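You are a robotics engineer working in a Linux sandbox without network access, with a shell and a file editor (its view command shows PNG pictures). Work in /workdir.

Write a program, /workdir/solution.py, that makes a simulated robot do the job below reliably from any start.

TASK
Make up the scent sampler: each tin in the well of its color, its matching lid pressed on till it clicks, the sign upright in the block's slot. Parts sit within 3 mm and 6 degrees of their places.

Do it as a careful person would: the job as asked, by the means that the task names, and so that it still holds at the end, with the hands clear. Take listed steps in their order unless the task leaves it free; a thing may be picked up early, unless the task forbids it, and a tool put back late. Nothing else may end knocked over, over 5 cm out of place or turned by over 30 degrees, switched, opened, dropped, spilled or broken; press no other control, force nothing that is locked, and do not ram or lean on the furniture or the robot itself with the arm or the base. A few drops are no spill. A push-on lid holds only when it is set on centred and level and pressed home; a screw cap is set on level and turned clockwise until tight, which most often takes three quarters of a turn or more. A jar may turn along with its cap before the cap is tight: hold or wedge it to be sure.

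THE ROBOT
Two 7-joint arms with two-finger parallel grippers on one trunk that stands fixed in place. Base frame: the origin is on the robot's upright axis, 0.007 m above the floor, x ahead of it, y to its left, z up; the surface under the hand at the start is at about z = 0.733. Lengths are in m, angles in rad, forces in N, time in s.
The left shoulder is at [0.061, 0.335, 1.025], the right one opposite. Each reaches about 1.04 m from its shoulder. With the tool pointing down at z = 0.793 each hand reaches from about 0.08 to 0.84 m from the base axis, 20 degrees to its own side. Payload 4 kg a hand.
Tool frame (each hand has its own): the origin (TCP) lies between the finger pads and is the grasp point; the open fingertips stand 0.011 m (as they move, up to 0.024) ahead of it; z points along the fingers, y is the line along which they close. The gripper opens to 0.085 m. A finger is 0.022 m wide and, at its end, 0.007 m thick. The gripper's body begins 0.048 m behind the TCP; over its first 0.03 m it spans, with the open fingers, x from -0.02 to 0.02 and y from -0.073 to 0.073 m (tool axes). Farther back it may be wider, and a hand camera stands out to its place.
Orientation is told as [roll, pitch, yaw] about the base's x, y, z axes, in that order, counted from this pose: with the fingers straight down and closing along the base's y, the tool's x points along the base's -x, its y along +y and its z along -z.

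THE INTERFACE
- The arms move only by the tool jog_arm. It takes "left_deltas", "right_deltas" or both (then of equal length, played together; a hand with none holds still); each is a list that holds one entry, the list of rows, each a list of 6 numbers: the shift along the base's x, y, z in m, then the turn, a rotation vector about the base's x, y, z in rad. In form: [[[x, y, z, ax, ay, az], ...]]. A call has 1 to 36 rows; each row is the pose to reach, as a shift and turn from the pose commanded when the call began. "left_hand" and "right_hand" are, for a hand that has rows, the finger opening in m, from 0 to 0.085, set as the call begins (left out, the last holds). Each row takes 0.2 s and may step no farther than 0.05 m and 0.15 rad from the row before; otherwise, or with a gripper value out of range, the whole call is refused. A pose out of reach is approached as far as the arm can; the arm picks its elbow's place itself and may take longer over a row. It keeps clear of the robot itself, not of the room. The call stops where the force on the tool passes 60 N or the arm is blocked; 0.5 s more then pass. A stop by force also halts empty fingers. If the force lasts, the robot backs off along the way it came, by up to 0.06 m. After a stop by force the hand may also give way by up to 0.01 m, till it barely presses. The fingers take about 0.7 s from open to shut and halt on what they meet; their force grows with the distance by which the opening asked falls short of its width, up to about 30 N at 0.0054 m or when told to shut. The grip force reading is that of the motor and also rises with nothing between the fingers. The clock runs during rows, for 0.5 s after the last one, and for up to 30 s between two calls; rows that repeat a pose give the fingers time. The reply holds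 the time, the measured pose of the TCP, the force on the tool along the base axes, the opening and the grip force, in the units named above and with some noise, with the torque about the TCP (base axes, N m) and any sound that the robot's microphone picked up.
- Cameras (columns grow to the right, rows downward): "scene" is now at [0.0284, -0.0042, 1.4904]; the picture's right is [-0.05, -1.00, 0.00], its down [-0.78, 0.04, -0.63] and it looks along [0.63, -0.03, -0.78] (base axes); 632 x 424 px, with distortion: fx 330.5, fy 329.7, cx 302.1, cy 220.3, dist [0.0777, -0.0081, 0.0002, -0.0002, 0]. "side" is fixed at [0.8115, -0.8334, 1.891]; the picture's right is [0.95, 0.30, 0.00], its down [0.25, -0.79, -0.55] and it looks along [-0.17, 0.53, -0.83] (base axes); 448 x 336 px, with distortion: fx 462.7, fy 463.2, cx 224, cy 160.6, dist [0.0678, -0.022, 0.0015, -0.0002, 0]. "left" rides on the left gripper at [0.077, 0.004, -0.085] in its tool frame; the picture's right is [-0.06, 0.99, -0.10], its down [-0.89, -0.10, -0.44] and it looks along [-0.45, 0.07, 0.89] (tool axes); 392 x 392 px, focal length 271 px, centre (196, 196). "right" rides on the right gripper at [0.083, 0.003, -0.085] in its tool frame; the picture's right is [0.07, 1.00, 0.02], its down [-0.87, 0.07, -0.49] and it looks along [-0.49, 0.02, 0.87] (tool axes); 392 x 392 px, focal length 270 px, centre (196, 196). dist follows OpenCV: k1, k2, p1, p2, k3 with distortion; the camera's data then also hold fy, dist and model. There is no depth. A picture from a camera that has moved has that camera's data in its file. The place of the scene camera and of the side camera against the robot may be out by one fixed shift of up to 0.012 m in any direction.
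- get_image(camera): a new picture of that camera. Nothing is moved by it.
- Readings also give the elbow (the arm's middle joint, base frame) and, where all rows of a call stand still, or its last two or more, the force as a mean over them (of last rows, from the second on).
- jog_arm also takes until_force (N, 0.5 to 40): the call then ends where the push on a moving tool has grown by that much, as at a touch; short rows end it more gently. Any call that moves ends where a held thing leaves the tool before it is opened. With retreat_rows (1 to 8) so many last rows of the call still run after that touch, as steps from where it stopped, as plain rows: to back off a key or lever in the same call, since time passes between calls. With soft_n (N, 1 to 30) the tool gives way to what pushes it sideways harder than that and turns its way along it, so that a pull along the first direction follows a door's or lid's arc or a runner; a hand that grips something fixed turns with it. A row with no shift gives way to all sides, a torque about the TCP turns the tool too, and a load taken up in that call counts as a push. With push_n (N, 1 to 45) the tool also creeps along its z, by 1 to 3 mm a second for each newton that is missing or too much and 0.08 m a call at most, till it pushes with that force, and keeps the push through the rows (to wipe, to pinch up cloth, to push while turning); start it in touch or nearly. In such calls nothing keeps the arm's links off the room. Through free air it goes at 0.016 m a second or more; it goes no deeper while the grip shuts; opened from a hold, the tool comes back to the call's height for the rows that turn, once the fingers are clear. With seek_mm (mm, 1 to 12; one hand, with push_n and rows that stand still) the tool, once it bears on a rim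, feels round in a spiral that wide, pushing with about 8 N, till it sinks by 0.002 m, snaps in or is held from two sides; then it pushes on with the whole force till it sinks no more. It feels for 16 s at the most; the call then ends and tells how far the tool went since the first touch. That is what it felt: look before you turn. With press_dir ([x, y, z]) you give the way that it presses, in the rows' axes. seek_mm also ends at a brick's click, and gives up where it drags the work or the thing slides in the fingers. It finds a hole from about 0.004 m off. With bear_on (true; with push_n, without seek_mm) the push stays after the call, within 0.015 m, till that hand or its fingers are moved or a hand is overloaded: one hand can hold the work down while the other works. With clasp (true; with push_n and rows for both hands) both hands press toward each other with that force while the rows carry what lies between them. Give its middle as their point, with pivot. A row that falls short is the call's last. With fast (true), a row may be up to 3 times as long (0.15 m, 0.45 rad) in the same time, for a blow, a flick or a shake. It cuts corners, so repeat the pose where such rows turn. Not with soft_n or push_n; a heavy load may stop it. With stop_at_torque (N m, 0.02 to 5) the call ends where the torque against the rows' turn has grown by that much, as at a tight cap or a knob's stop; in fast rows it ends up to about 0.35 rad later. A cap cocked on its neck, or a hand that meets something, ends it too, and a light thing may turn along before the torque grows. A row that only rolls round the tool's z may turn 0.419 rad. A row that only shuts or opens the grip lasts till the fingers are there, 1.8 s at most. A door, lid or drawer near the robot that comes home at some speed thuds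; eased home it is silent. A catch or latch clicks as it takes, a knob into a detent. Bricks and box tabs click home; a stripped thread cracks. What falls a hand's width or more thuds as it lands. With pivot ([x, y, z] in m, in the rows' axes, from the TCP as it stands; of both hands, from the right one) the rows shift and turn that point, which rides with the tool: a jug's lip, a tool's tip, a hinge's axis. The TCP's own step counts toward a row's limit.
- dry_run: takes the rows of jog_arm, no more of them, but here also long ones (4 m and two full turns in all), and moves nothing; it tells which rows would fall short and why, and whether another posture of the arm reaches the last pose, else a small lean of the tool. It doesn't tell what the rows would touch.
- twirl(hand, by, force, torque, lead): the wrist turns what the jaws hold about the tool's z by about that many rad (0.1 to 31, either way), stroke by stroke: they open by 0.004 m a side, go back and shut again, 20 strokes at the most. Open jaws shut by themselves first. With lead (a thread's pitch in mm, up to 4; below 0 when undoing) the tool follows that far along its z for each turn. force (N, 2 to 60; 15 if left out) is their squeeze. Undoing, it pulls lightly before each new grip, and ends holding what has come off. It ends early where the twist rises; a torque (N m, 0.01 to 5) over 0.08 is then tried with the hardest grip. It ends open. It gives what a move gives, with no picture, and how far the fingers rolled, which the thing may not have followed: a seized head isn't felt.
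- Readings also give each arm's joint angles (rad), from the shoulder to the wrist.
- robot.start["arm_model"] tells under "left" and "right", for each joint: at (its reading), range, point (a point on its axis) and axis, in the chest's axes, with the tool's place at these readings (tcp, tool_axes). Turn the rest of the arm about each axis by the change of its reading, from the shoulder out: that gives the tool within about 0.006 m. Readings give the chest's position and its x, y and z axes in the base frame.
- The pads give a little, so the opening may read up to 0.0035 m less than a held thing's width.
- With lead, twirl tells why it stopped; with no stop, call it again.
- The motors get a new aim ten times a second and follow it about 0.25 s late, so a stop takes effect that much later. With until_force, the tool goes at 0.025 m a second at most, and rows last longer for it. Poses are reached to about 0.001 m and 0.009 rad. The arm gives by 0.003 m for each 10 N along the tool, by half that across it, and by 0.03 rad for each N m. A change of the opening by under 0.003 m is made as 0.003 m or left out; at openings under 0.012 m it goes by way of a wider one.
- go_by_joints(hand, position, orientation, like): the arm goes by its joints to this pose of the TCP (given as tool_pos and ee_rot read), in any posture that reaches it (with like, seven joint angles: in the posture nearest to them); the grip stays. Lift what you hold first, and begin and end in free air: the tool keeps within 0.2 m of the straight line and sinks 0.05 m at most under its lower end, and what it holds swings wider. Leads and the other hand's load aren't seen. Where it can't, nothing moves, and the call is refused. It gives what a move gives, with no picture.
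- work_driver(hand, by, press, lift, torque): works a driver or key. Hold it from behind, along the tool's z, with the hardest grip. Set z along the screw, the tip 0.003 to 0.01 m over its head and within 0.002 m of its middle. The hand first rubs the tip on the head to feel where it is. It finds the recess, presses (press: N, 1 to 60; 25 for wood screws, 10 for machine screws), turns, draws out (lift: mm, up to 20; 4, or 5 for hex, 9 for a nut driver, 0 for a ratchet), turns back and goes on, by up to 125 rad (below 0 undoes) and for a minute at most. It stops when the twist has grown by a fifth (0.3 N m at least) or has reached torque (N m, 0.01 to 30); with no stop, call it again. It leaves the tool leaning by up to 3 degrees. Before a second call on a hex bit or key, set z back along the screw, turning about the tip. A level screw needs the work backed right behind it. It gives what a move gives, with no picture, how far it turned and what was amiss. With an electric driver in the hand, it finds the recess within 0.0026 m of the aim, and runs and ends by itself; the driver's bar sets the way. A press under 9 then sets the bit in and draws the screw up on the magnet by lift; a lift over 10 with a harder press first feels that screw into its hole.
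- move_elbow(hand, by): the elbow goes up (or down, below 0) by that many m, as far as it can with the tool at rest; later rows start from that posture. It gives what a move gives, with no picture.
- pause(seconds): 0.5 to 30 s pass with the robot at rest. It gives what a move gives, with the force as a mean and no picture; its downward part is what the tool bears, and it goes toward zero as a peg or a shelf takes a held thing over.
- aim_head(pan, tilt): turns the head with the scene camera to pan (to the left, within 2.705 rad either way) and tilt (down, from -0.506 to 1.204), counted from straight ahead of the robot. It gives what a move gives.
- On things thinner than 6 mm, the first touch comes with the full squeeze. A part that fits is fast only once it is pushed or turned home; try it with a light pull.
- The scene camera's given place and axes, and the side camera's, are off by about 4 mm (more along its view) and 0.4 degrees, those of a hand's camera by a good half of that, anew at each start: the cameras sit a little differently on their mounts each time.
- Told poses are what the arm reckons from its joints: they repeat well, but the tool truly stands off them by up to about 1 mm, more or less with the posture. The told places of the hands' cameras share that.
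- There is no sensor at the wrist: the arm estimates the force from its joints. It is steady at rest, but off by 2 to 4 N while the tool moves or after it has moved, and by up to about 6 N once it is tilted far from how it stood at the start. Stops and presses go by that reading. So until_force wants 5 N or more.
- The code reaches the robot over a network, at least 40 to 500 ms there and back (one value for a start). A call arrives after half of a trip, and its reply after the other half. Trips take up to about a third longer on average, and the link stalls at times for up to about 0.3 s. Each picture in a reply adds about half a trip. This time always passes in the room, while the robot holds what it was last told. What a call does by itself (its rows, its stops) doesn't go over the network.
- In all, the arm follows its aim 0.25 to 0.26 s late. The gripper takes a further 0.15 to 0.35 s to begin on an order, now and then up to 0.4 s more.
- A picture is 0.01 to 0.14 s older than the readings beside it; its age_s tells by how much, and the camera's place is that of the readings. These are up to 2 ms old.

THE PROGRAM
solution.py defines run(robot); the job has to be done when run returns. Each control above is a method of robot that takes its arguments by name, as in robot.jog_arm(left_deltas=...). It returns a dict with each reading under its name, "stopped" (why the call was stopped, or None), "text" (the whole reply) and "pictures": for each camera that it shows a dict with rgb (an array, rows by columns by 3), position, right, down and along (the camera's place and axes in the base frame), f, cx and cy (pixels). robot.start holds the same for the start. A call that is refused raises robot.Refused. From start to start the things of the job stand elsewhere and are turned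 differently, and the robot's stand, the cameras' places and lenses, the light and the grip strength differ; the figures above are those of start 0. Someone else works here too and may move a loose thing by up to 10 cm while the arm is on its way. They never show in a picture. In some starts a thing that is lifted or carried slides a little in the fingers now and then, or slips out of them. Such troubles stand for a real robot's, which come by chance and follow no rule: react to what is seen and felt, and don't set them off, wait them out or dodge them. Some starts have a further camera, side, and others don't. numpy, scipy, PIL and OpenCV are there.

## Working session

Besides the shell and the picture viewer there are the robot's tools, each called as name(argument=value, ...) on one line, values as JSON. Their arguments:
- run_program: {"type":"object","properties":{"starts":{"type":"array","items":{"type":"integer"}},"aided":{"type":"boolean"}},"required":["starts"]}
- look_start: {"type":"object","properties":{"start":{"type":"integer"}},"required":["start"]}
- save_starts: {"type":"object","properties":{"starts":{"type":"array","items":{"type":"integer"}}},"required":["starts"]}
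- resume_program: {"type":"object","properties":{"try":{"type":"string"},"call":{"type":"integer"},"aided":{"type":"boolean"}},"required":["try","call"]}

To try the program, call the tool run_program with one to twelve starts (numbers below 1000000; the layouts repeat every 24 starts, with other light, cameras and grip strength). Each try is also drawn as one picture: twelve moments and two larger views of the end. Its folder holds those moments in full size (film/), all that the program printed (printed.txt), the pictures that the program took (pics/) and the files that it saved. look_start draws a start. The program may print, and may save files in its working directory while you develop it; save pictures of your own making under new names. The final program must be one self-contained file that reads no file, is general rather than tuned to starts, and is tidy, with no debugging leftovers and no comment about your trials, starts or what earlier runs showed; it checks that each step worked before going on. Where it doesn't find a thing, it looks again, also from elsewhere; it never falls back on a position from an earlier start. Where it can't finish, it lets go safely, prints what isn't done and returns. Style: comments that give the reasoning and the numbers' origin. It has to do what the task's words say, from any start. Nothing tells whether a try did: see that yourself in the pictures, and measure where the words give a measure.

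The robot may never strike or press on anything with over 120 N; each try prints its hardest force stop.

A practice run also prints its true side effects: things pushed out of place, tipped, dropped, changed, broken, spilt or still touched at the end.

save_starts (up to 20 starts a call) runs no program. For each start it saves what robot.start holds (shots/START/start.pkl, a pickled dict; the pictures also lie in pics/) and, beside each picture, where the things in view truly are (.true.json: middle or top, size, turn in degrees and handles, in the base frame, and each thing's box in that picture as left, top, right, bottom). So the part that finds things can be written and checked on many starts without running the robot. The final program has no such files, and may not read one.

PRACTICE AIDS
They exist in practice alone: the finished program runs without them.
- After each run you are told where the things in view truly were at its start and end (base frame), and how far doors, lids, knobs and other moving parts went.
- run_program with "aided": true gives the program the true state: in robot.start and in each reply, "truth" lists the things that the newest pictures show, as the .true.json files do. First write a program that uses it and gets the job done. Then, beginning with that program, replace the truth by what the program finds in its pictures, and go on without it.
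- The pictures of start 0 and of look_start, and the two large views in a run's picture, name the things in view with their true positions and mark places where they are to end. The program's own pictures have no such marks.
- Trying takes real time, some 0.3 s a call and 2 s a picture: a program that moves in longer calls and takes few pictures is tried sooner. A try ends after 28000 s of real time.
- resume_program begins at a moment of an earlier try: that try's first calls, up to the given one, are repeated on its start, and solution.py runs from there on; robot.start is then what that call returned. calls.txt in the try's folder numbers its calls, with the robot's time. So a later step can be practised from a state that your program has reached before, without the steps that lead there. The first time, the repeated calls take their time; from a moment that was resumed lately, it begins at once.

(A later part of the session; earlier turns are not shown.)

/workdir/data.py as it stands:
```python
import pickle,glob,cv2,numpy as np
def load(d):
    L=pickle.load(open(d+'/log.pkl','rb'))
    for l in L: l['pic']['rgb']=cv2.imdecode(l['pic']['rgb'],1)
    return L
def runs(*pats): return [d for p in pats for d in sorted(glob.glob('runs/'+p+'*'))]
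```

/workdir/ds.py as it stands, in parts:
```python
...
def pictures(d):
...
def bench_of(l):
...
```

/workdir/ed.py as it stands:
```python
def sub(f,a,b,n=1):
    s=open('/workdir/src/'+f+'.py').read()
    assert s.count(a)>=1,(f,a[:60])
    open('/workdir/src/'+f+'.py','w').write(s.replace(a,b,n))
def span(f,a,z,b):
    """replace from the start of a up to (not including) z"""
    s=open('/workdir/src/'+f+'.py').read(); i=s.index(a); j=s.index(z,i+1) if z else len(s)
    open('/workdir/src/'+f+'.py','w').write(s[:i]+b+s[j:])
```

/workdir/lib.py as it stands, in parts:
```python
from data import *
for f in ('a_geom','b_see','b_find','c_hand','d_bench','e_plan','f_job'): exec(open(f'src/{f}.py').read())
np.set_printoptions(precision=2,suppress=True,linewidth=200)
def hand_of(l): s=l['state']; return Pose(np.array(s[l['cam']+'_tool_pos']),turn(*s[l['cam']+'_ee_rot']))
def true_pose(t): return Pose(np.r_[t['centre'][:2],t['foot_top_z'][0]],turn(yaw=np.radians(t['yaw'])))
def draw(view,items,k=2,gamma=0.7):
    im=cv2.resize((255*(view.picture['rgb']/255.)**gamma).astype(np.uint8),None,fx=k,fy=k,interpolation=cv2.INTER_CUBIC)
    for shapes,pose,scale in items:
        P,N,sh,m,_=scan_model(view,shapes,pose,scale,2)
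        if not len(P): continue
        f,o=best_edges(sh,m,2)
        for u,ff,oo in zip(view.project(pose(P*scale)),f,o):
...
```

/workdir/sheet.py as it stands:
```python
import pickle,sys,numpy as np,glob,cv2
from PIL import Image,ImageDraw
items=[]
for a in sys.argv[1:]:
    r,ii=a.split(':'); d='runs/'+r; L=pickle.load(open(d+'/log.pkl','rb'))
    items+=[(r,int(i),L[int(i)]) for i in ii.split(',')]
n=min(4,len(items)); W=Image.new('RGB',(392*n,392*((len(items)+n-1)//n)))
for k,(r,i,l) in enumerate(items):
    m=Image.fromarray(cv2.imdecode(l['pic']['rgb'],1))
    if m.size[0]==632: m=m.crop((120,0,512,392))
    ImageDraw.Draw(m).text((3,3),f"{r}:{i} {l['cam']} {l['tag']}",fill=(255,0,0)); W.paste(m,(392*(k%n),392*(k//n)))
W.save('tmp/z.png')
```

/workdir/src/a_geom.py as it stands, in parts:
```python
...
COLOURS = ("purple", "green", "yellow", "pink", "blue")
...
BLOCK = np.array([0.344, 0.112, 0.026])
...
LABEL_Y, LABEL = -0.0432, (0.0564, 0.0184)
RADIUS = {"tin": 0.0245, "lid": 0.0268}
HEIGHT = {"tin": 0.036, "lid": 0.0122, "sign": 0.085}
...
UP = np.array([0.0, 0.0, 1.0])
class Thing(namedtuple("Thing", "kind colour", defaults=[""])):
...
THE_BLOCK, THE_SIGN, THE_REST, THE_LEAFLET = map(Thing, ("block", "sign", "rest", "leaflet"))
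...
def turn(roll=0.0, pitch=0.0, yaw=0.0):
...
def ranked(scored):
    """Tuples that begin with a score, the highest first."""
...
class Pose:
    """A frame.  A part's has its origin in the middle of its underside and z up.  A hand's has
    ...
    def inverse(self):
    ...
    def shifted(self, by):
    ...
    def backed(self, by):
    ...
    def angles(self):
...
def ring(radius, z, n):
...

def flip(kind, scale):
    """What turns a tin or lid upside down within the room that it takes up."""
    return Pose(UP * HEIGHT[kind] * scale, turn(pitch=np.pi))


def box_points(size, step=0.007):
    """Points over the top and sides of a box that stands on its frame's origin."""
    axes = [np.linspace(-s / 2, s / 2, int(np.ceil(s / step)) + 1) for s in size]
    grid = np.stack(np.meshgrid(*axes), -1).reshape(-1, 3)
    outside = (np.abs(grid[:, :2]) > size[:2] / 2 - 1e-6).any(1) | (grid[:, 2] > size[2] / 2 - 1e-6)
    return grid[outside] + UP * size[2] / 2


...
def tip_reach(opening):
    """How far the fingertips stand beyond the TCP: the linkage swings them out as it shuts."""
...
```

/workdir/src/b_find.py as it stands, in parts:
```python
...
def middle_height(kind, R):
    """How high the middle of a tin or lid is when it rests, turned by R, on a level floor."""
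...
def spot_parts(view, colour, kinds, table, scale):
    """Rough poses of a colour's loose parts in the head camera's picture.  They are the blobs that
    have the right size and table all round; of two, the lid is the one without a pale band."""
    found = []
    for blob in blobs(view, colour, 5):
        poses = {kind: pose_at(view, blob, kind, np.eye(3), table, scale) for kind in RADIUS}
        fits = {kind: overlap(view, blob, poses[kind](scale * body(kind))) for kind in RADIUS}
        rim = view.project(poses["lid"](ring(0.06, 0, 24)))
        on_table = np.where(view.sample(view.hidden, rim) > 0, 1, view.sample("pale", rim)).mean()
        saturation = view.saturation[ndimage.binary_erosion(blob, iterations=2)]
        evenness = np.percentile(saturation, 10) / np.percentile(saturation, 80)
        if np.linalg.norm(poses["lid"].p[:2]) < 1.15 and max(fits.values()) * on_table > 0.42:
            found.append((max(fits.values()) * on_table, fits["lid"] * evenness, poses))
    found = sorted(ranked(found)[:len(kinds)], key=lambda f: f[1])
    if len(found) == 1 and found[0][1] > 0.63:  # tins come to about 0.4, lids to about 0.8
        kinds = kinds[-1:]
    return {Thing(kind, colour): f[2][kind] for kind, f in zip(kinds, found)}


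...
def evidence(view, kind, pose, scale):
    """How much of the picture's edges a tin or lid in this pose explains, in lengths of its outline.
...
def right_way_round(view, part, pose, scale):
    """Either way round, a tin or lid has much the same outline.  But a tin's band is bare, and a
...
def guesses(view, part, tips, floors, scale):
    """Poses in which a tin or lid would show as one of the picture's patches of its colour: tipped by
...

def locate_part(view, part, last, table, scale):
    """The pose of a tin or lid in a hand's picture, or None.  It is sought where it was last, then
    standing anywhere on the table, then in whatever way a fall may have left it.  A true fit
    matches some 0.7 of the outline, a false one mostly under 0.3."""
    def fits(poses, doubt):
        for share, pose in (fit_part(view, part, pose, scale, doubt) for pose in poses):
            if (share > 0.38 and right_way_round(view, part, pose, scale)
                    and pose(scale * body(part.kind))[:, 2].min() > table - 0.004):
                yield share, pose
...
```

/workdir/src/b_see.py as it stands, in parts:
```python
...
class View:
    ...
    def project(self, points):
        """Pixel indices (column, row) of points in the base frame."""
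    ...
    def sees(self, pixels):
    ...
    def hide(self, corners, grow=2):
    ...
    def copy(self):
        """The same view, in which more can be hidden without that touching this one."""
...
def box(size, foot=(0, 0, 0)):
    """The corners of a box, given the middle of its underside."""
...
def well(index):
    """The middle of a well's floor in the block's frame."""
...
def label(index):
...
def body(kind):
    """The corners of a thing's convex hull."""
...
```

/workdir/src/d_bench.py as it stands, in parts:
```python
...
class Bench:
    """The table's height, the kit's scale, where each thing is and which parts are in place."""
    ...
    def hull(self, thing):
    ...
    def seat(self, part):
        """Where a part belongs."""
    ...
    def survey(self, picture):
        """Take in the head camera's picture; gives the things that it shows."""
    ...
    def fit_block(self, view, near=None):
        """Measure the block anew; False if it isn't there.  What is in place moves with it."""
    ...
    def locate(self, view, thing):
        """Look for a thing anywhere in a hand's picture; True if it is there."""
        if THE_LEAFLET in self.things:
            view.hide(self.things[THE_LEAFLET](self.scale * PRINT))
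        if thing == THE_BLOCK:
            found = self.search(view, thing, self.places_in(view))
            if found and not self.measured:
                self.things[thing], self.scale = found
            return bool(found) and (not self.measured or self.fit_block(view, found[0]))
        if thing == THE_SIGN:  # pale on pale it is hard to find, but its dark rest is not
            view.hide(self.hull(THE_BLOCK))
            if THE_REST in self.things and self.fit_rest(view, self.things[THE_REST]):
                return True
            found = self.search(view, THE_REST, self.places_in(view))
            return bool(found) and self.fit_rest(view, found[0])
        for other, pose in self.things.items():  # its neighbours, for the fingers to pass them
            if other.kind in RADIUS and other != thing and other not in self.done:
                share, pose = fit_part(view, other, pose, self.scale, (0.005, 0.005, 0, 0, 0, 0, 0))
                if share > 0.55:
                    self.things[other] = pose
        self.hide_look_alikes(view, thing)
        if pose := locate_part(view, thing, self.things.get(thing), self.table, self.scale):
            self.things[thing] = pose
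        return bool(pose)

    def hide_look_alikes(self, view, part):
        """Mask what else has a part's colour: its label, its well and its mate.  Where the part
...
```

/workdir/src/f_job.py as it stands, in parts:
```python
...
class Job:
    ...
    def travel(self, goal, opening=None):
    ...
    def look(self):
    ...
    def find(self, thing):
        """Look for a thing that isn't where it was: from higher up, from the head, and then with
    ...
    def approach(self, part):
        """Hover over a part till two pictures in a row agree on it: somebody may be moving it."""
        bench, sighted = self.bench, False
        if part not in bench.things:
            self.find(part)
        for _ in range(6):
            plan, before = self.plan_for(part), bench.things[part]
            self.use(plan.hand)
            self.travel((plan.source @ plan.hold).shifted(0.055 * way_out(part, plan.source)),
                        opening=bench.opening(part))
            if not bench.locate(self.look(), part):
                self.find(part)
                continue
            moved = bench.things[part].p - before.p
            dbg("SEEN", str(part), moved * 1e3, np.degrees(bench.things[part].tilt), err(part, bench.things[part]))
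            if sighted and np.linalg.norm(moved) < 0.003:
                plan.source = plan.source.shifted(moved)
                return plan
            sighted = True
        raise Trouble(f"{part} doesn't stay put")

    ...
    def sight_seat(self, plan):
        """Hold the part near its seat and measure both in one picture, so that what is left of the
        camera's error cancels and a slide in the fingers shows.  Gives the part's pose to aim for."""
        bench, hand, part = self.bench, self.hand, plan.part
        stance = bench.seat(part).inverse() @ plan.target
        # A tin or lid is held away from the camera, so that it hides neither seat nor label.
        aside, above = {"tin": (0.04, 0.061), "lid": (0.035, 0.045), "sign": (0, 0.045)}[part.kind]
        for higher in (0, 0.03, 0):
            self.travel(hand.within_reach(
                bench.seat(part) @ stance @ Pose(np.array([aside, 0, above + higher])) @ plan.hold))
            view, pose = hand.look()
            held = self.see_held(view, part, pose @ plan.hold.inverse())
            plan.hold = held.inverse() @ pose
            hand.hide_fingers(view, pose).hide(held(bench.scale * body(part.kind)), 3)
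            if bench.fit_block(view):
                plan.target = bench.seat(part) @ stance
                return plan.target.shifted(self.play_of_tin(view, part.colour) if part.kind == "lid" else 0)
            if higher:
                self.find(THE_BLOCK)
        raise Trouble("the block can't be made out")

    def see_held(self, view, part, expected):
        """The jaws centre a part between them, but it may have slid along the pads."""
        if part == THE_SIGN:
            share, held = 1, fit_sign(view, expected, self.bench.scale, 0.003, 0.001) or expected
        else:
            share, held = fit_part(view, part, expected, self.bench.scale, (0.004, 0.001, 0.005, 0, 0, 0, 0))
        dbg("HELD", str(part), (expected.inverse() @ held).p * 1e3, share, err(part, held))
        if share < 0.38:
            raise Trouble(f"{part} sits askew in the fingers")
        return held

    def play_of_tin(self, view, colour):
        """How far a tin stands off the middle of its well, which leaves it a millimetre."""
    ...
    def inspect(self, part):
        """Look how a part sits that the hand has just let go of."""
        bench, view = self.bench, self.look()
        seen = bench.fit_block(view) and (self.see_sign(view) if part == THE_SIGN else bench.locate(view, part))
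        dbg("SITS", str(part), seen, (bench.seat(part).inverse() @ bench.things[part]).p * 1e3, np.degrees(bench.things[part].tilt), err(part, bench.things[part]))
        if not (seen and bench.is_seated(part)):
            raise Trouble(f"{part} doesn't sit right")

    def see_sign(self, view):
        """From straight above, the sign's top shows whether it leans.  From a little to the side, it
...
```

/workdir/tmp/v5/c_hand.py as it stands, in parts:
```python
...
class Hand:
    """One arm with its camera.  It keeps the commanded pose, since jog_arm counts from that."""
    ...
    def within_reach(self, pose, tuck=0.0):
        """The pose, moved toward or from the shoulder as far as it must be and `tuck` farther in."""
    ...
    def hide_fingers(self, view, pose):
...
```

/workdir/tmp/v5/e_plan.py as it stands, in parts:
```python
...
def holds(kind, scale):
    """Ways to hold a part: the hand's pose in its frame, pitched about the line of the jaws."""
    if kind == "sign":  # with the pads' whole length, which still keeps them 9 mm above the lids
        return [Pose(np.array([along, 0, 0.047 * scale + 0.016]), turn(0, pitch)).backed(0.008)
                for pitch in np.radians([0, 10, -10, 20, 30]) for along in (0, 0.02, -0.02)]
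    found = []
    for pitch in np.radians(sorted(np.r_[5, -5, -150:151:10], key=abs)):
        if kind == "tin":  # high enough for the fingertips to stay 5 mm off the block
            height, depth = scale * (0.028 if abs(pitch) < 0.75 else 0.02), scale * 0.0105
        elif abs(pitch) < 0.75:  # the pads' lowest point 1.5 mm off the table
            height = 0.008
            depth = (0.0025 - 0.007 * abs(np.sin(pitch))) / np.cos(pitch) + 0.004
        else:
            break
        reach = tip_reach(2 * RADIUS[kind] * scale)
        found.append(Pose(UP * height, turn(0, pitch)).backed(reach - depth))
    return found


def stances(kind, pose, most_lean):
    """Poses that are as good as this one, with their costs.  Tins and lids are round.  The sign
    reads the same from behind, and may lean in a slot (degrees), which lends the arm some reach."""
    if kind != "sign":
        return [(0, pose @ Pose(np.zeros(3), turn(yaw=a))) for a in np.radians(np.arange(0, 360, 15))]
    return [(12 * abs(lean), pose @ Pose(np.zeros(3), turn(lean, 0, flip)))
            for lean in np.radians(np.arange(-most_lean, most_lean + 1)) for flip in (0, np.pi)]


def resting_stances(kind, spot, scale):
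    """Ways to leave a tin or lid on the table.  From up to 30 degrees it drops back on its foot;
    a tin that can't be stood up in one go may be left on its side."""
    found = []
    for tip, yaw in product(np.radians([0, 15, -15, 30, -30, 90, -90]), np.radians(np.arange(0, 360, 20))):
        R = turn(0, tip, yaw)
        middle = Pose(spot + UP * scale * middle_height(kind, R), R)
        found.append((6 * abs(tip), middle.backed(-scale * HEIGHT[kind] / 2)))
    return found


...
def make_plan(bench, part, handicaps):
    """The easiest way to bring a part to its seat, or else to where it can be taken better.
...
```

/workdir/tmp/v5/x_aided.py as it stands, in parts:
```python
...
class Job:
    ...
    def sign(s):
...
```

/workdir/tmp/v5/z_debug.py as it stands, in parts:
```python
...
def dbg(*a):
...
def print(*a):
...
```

View /workdir/tmp/z.png

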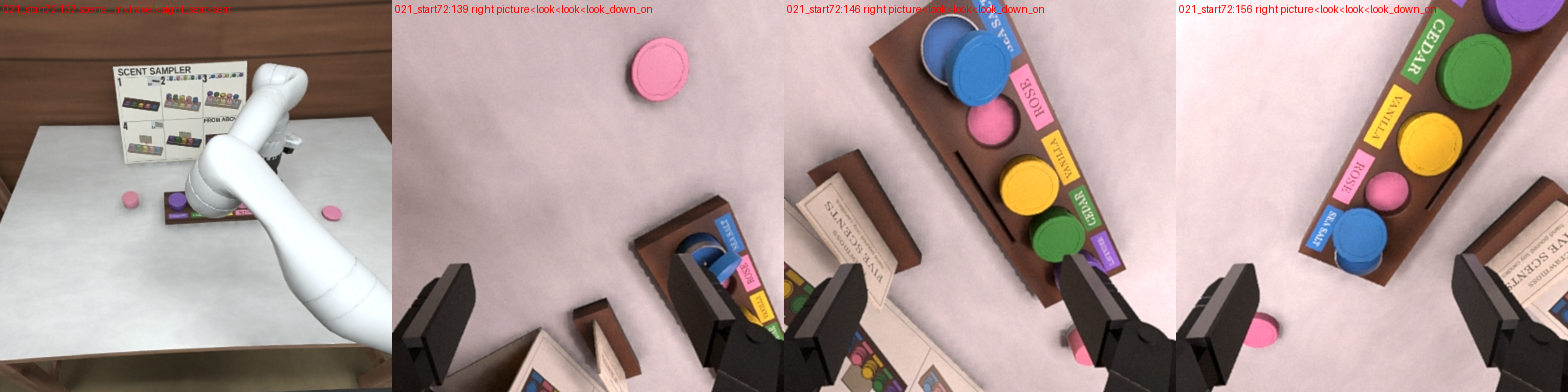

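```bash
cd /workdir && python3 sheet.py 021_start72:234,235,236,237; grep -h '^SIGN' runs/01[2-8]*/trace.txt runs/02*/trace.txt | awk '{print $2}' | sort -n | head -40 | tr '\n' ' '; echo; grep -h '^BLOCK' runs/018*/trace.txt runs/02*/trace.txt | awk '{print $NF}' | sort -n | head -30 | tr '\n' ' '
```

```text
0.29 0.29 0.29 0.305 0.348 0.406 0.409 0.415 0.42 0.42 0.42 0.422 0.423 0.43 0.434 0.438 0.438 0.438 0.438 0.438 0.44 0.444 0.481 0.483 0.483 0.49 0.497 0.51 0.545 0.545 0.557 0.575 0.58 0.586 0.592 0.598 0.6 0.646 0.658 0.664 
0.0 0.0 0.0 0.149 0.576 0.669 0.682 0.686 0.71 0.72 0.721 0.726 0.759 0.761 0.769 0.77 0.771 0.773 0.78 0.781 0.781 0.786 0.789 0.791 0.796 0.804 0.81 0.811 0.816 0.816 
```

View /workdir/tmp/z.png

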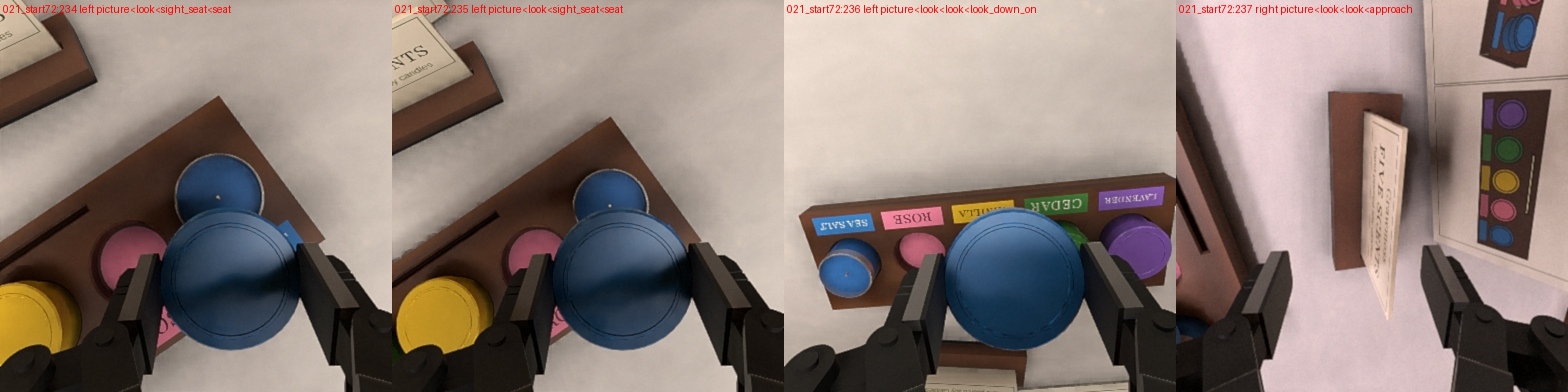

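```bash
cd /workdir && python3 - <<'E'
from ed import *
span('b_find','def locate_part',None,'''def locate_part(view, masked, part, likely, table, scale):
    """The pose of a tin or lid in a hand's picture, or None.  It is sought at the `likely` poses,
    then standing anywhere on the table, then in whatever way a fall may have left it; `masked` is
    the view without its look-alikes.  A true fit matches some 0.7 of the outline, a false one 0.3."""
    def fits(poses, doubt):
        for share, pose in (fit_part(view, part, pose, scale, doubt) for pose in poses):
            if (share > 0.38 and right_way_round(view, part, pose, scale)
                    and pose(scale * body(part.kind))[:, 2].min() > table - 0.004):
                yield share, pose

    def weighed(found, handicap=0.0):
        return ranked((evidence(view, part.kind, pose, scale) - handicap, pose) for _, pose in found)

    level, found = (0.005, 0.005, 0, 0, 0, 0, 0), []
    for place in (pose.p for pose in likely if pose.tilt < 0.1):
        raised = place[2] > table + 0.006
        for share, pose in fits([Pose(place if raised else np.r_[place[:2], table])],
                                (0.005, 0.005, 0.002 * raised, 0, 0, 0, 0)):
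            dbg("UNMOVED", share)
            if share > (0.44 if raised else 0.52):  # on its tin, a lid shows less of its outline
                return pose
            found.append((share, pose))
    found = ranked([*found, *fits(guesses(masked, part, [0], [table], scale), level)])
    dbg("MOVED", found[0][0] if found else 0)
    if found and found[0][0] > 0.55:
        return found[0][1]
    for tip, doubt in ((90, (0, 0.006, 0.006, 0.2, 0, 0, 0)), (180, level)):
        found += fits(guesses(masked, part, [tip], [table], scale), doubt)
    floors = table + scale * np.array([0, BLOCK[2], 0.045])  # the table, the block and the tins in it
    poses = [*guesses(masked, part, np.linspace(0, 180, 8), floors, scale), *likely]
    for _ in range(2):  # free to lean, a model fits more easily, and so bears a handicap
        leaning = weighed(fits(poses, (0.004, 0.004, 0.004, 0.12, 0.12, 0, 0)), 0.05)
        poses = [pose for _, pose in leaning[:6]]
    found = ranked(weighed(found) + leaning)
    dbg("FALLEN", [(round(float(w), 2), int(np.degrees(q.tilt))) for w, q in found[:4]])
    return found[0][1] if found and found[0][0] > 0.1 else None
''')
span('d_bench','        self.hide_look_alikes(view, thing)',None,'''        likely = [self.things[thing]] if thing in self.things else []
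        if pose := locate_part(view, self.without_look_alikes(view, thing), thing, likely, self.table, self.scale):
            self.things[thing] = pose
        return bool(pose)

    def without_look_alikes(self, view, part):
        """The view with what else has a part's colour masked: its label, its well and its mate."""
        view, index, block = view.copy(), self.wells.index(part.colour), self.things[THE_BLOCK]
        view.hide(block(self.scale * box((*LABEL, 0), label(index))), 4)
        view.hide(block(self.scale * (well(index) + ring(RADIUS["tin"], 0, 24))), 4)
        if (mate := Thing("lid" if part.kind == "tin" else "tin", part.colour)) in self.things:
            view.hide(self.hull(mate), 4)
        return view
''')
sub('d_bench','''        if thing == THE_BLOCK:
            found =''','''        if thing == THE_BLOCK:
            if self.measured and self.fit_block(view):
                return True
            found =''')
E
cat > t_seat.py <<'E'
# how well does a part's model fit its EMPTY seat / its filled seat?
import sys,os,lib
from ds import *
from multiprocessing import Pool
def one(d):
    out=[]
    for i,l,h,pose,mk in pictures(d):
        if 'sampler block' not in l['T'] or not('inspect' in l['tag'] or 'look_down' in l['tag']) or i>60: continue
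        v=h.hide_fingers(mk(),pose); b=bench_of(l); b.fit_block(v)
        for p in [p for p in b.things if p.kind in RADIUS]:
            tin,lid=Thing('tin',p.colour),Thing('lid',p.colour)
            if p==tin and lid in b.done or p==lid and tin not in b.done: continue
            if p not in b.done and np.linalg.norm(b.things[p].p-b.seat(p).p)<.06: continue
            vis=v.sees(v.project(b.seat(p)(b.scale*body(p.kind)))).mean()
            if vis<.3: continue
            sh,q=fit_part(v,p,Pose(b.seat(p).p),b.scale,(.005,.005,.002,0,0,0,0)); sh*=right_way_round(v,p,q,b.scale); dz=q.p[2]-b.seat(p).p[2]
            q=b.seat(p)
            for _ in range(2): s2,q=fit_part(v,p,q,b.scale,(.004,.004,.004,.12,.12,0,0))
            out.append((p.kind,p in b.done,vis>.9,sh,dz*1e3,s2*right_way_round(v,p,q,b.scale),(q.p[2]-b.seat(p).p[2])*1e3))
    return out
R=sum(Pool(2).map(one,runs('018','012'),1),[])
for k in sorted({r[:3] for r in R}):
    A=np.array([r[3:] for r in R if r[:3]==k]); P=[0,2,50,90,98,100]; print(k[0],k[1],bool(k[2]),len(A),np.percentile(A[:,0],P),'loose',np.percentile(A[:,2],P))
    if (A[:,0]>.38).any(): print('    dz',np.percentile(A[A[:,0]>.38,1],P).round(1),np.percentile(A[A[:,2]>.38,3],P).round(1))
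E
OMP_NUM_THREADS=1 python3 t_seat.py
```

```text
lid False False 142 [0.   0.   0.   0.   0.27 0.32] loose [0.   0.   0.   0.   0.36 0.39]
lid False True 227 [0.   0.   0.   0.   0.   0.23] loose [0. 0. 0. 0. 0. 0.]
lid True False 147 [0.   0.   0.53 0.67 0.73 0.79] loose [0.   0.   0.56 0.72 0.76 0.78]
    dz [-0.9 -0.5  0.8  2.   2.3  3.9] [-10.   -3.8   0.4   2.4   3.7  10.4]
lid True True 238 [0.46 0.48 0.61 0.74 0.83 0.86] loose [0.45 0.48 0.62 0.74 0.84 0.87]
    dz [-1.1 -0.1  2.1  2.8  3.2  3.6] [-3.  -0.5  2.2  3.1  3.4  4.2]
tin False False 86 [0.   0.   0.   0.02 0.14 0.21] loose [0.   0.   0.   0.21 0.27 0.33]
tin False True 170 [0.   0.   0.12 0.27 0.36 0.45] loose [0.   0.   0.18 0.31 0.39 0.46]
    dz [-2.6 -2.5 -1.8 -1.6 -1.6 -1.6] [-33.9 -32.2  -6.1  -2.5   0.5   1.2]
tin True False 148 [0.   0.   0.84 0.94 0.96 0.97] loose [0.   0.   0.85 0.94 0.96 0.98]
    dz [-2.2 -2.  -1.  -0.4  0.2  0.9] [-4.2 -3.6 -1.8 -0.3  1.2  2.8]
tin True True 230 [0.51 0.59 0.81 0.89 0.91 0.93] loose [0.54 0.62 0.82 0.89 0.91 0.92]
    dz [-1.9 -1.7 -0.9 -0.   0.8  1.6] [-2.3 -1.9 -0.9  0.   0.9  1.6]
```

```bash
cd /workdir && python3 - <<'E'
from ed import *
sub('b_find','''the view without its look-alikes.  A true fit matches some 0.7 of the outline, a false one 0.3."""
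''','''the view without its look-alikes."""
    # A true fit matches some 0.7 of the outline, a false one 0.3; an empty well, taken for a tin, 0.4.
    least = {"tin": 0.47, "lid": 0.38}[part.kind]

''')
sub('b_find','if (share > 0.38 and right','if (share > least and right')
sub('b_find','''if share > (0.44 if raised else 0.52):  # on its tin, a lid shows less of its outline''','''if share > least + 0.06:''')
span('d_bench','        likely = [self','        return bool(pose)','''        likely = [pose for pose in (self.things.get(thing), self.seat(thing)) if pose]
        masked = self.without_look_alikes(view, thing)
        if pose := locate_part(view, masked, thing, likely, self.table, self.scale):
            self.things[thing] = pose
''')
span('e_plan','    found = []\n    for pitch in np.radians(sorted','def stances','''    found, reach, steepest = [], tip_reach(2 * RADIUS[kind] * scale), {"tin": 90, "lid": 60}[kind]
    for pitch in np.radians(sorted(np.r_[5, -5, -steepest:steepest + 1:10], key=abs)):
        gentle = abs(pitch) < 0.75
        if kind == "tin":  # high enough for the fingertips to stay 5 mm off the block
            middle = Pose(UP * scale * (0.028 if gentle else 0.02), turn(0, pitch))
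            found.append(middle.backed(reach - scale * 0.0105))
        else:  # the pads' lower corner, of 4 mm radius, 1.5 mm off the table
            corner = np.array([0.007 * np.sign(pitch), 0, 0])
            found.append(Pose(corner * gentle + UP * 0.0055, turn(0, pitch)) @ Pose(UP * (reach - 0.004) - corner))
    return found + [Pose(UP * HEIGHT[kind] * scale, turn(pitch=np.pi)) @ hold for hold in found]


''')
sub('e_plan','''pitched about the line of the jaws."""''','''pitched about the line of the jaws.
    A tin or lid may also be held from its underside, should it have fallen on its head."""''')
sub('e_plan',"a tin that can't be stood up in one go may be left on its side","one that can't be righted in one go is left on its side")
span('a_geom','def flip(kind','def box_points','')
span('f_job','        for higher in (0, 0.03, 0):','    def see_held','''        for found_anew in (False, True):
            self.travel(hand.within_reach(
                bench.seat(part) @ stance @ Pose(np.array([aside, 0, above])) @ plan.hold))
            view, pose = hand.look()
            held = self.see_held(view, part, pose @ plan.hold.inverse())
            plan.hold = held.inverse() @ pose
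            hand.hide_fingers(view, pose).hide(held(bench.scale * body(part.kind)), 3)
            if bench.fit_block(view) or found_anew:
                break
            self.find(THE_BLOCK)  # its labels are out of sight, or it has been moved
        plan.target = bench.seat(part) @ stance
        return plan.target.shifted(self.play_of_tin(view, part.colour) if part.kind == "lid" else 0)

''')
sub('f_job','''        seen = bench.fit_block(view) and (self.see_sign(view) if part == THE_SIGN else bench.locate(view, part))
''','''        bench.fit_block(view)
        seen = self.see_sign(view) if part == THE_SIGN else bench.locate(view, part)
''')
sub('f_job','''        if part not in bench.things:
            self.find(part)
''','''        if part not in bench.things or bench.things[part].tilt > 0.6:
            self.find(part)
''')
E
cat > t_plan2.py <<'E'
from lib import *
import time,types
S=pickle.load(open('shots/500/start.pkl','rb')); rb=types.SimpleNamespace(start=S)
H=[Hand(rb,s) for s in('left','right')]; b=Bench(); b.table=.743; b.survey(S['pictures']['scene']); b.wells=list(COLOURS)
for kind in RADIUS:
  for xy,tip,yaw in (((.5,-.1),180,0),((.72,-.5),180,0),((.4,.2),160,1),((.4,.2),90,0),((.4,.2),90,3.1),((.7,.25),90,1.5),((.7,.25),90,0),((.7,.25),90,3.1),((.45,-.45),55,2)):
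    p=Thing(kind,'pink'); R=turn(0,np.radians(tip),yaw); old=b.things[p]; b.things[p]=Pose(np.r_[xy,b.table+b.scale*middle_height(kind,R)],R).backed(-b.scale*HEIGHT[kind]/2); o=[]
    try:
      for _ in range(4):
        t0=time.time(); pl=make_plan(b,p,{h:0 for h in H}); o.append(f"{pl.hand.side[0]} {np.degrees((pl.source@pl.hold).angles[:2]).round()}>{np.degrees((pl.target@pl.hold).angles[:2]).round()} tilt {np.degrees(pl.target.tilt):.0f}{' FINAL'*pl.final} {time.time()-t0:.0f}s")
        if pl.final: break
        b.things[p]=pl.target if pl.target.tilt>.6 else Pose(np.r_[pl.target.p[:2],b.table])
    except Trouble as e: o.append(str(e))
    print(kind,xy,tip,*o,sep=' | '); b.things[p]=old
E
OMP_NUM_THREADS=1 python3 t_plan2.py
```

```text
tin | (0.5, -0.1) | 180 | l [ -0. -30.]>[-0. 60.] tilt 90 0s | l [ -0. -30.]>[ 0. 60.] tilt 0 0s | r [ 0. -0.]>[ 0. -0.] tilt 0 FINAL 0s
tin | (0.72, -0.5) | 180 | r [-0. 60.]>[  0. -30.] tilt 90 0s | r [23. 48.]>[ -0. -25.] tilt 15 0s | r [ 0. -0.]>[ 0. -0.] tilt 0 FINAL 0s
tin | (0.4, 0.2) | 160 | r [  0. -10.]>[ 0. 60.] tilt 90 0s | r [  0. -30.]>[ 0. 60.] tilt 0 0s | r [ 0. -0.]>[ 0. -0.] tilt 0 FINAL 0s
tin | (0.4, 0.2) | 90 | r [-17. -29.]>[ 0. 60.] tilt 0 0s | r [ 0. -0.]>[ 0. -0.] tilt 0 FINAL 0s
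tin | (0.4, 0.2) | 90 | r [ 0. 60.]>[  0. -30.] tilt 0 FINAL 0s
tin | (0.7, 0.25) | 90 | l [-0. 60.]>[  0. -30.] tilt 0 0s | r [ 0. -0.]>[ 0. -0.] tilt 0 FINAL 0s
tin | (0.7, 0.25) | 90 | l [0. 0.]>[-0.  0.] tilt 90 0s | l [-23.  48.]>[  0. -25.] tilt 15 0s | r [ 0. -0.]>[ 0. -0.] tilt 0 FINAL 0s
tin | (0.7, 0.25) | 90 | r [ 0. 60.]>[  0. -30.] tilt 0 FINAL 0s
tin | (0.45, -0.45) | 55 | r [31. 37.]>[  0. -10.] tilt 0 FINAL 0s
lid | (0.5, -0.1) | 180 | l [ -0. -30.]>[ 0. 60.] tilt 90 0s | l [  0. -30.]>[ 0. 60.] tilt 0 0s | r [ 0. -0.]>[ 0. -0.] tilt 0 FINAL 0s
lid | (0.72, -0.5) | 180 | r [-0. 60.]>[  0. -30.] tilt 90 0s | r [23. 48.]>[ -0. -25.] tilt 15 0s | r [ 0. -0.]>[ 0. -0.] tilt 0 FINAL 0s
lid | (0.4, 0.2) | 160 | r [  0. -10.]>[ 0. 60.] tilt 90 0s | r [  0. -30.]>[ 0. 60.] tilt 0 0s | r [ 0. -0.]>[ 0. -0.] tilt 0 FINAL 0s
lid | (0.4, 0.2) | 90 | r [-17. -29.]>[ 0. 60.] tilt 0 0s | r [ 0. -0.]>[ 0. -0.] tilt 0 FINAL 0s
lid | (0.4, 0.2) | 90 | r [ 0. 60.]>[  0. -30.] tilt 0 FINAL 0s
lid | (0.7, 0.25) | 90 | l [-0. 60.]>[  0. -30.] tilt 0 0s | r [ 0. -0.]>[ 0. -0.] tilt 0 FINAL 0s
lid | (0.7, 0.25) | 90 | r [-17.  29.]>[ 0. 30.] tilt 90 0s | r [17. 29.]>[ -0. -30.] tilt 30 0s | r [ 0. -0.]>[ 0. -0.] tilt 0 FINAL 0s
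lid | (0.7, 0.25) | 90 | r [ 0. 60.]>[  0. -30.] tilt 0 FINAL 0s
lid | (0.45, -0.45) | 55 | r [28. 28.]>[  0. -20.] tilt 0 FINAL 0s
```

```bash
cd /workdir && ls && wc -l src/* && cat build.sh && ./build.sh && (OMP_NUM_THREADS=1 timeout 560 python3 t_reg2.py 018 011 012 2>&1 | tail -40)
```

```text
base.py
brief.py
build.sh
data.py
ds.py
ed.py
lib.py
pics
rect.py
runs
sheet.py
shots
solution.py
src
start0
summ.py
t_app.py
t_blk.py
t_blob.py
t_bundle.py
t_cal.py
t_col.py
t_col2.py
t_fall.py
t_fall2.py
t_fall3.py
t_fall4.py
t_fall5.py
t_fall6.py
t_fall7.py
t_held.py
t_hol.py
t_leaf.py
t_lid.py
t_m.py
t_m2.py
t_maps.py
t_mul.py
t_p2.py
t_p3.py
t_pad.py
t_plan2.py
t_rad.py
t_reg.py
t_reg2.py
t_sc.py
t_seat.py
t_sg.py
t_shape.py
t_slot.py
t_survey.py
t_sv2.py
t_var.py
t_zoom.py
tmp
tr.sh
  170 src/a_geom.py
  206 src/b_find.py
  288 src/b_see.py
  168 src/c_hand.py
  178 src/d_bench.py
  140 src/e_plan.py
  400 src/f_job.py
  159 src/x_aided.py
   48 src/z_debug.py
 1757 total
#!/bin/bash
cd /workdir
if [ "$1" = final ]; then cat src/a_geom.py src/b_see.py src/b_find.py src/c_hand.py src/d_bench.py src/e_plan.py src/f_job.py | grep -v '^ *dbg(' > solution.py
else cat src/a_geom.py src/b_see.py src/b_find.py src/c_hand.py src/d_bench.py src/e_plan.py src/f_job.py $1 src/z_debug.py > solution.py; fi
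python3 -c "exec(open('solution.py').read())" && wc -l solution.py
1598 solution.py
[(('in', 'ok'), 25), (('near', 'ok'), 882), (('out', 'false'), 3), (('out', 'none'), 1756), (('part', 'none'), 89), (('part', 'ok'), 73), (('part', 'rough'), 1), (('part', 'tilted'), 10)]
part tilted 018_start58:8 the yellow tin 39 180 0.5 0 [(0.11, 180), (0.08, 173)]
part tilted 018_start65:32 the blue lid 41 90 0.45 0 [(0.13, 89), (0.11, 89)]
out false 018_start65:35 the blue lid 278 0 0.0 0.47 
part tilted 018_start66:7 the green tin 38 180 0.5 0 [(0.24, 180), (0.17, 169)]
part tilted 018_start69:7 the green tin 39 163 0.71 0 [(0.18, 163), (0.16, 166)]
part tilted 018_start69:29 the pink lid 36 90 0.6 0 [(0.1, 90), (0.07, 44)]
part tilted 012_start26:40 the green lid 52 62 0.55 0 [(0.2, 61), (0.18, 69)]
part tilted 012_start29:3 the yellow tin 33 179 0.57 0 [(0.11, 178), (0.1, 89)]
part tilted 012_start40:23 the yellow lid 55 70 0.54 0 [(0.24, 69), (0.21, 74)]
out false 012_start5:30 the yellow lid 246 148 0.0 0 [(0.24, 148)]
out false 012_start5:31 the yellow lid 244 148 0.0 0 [(0.21, 148)]
```

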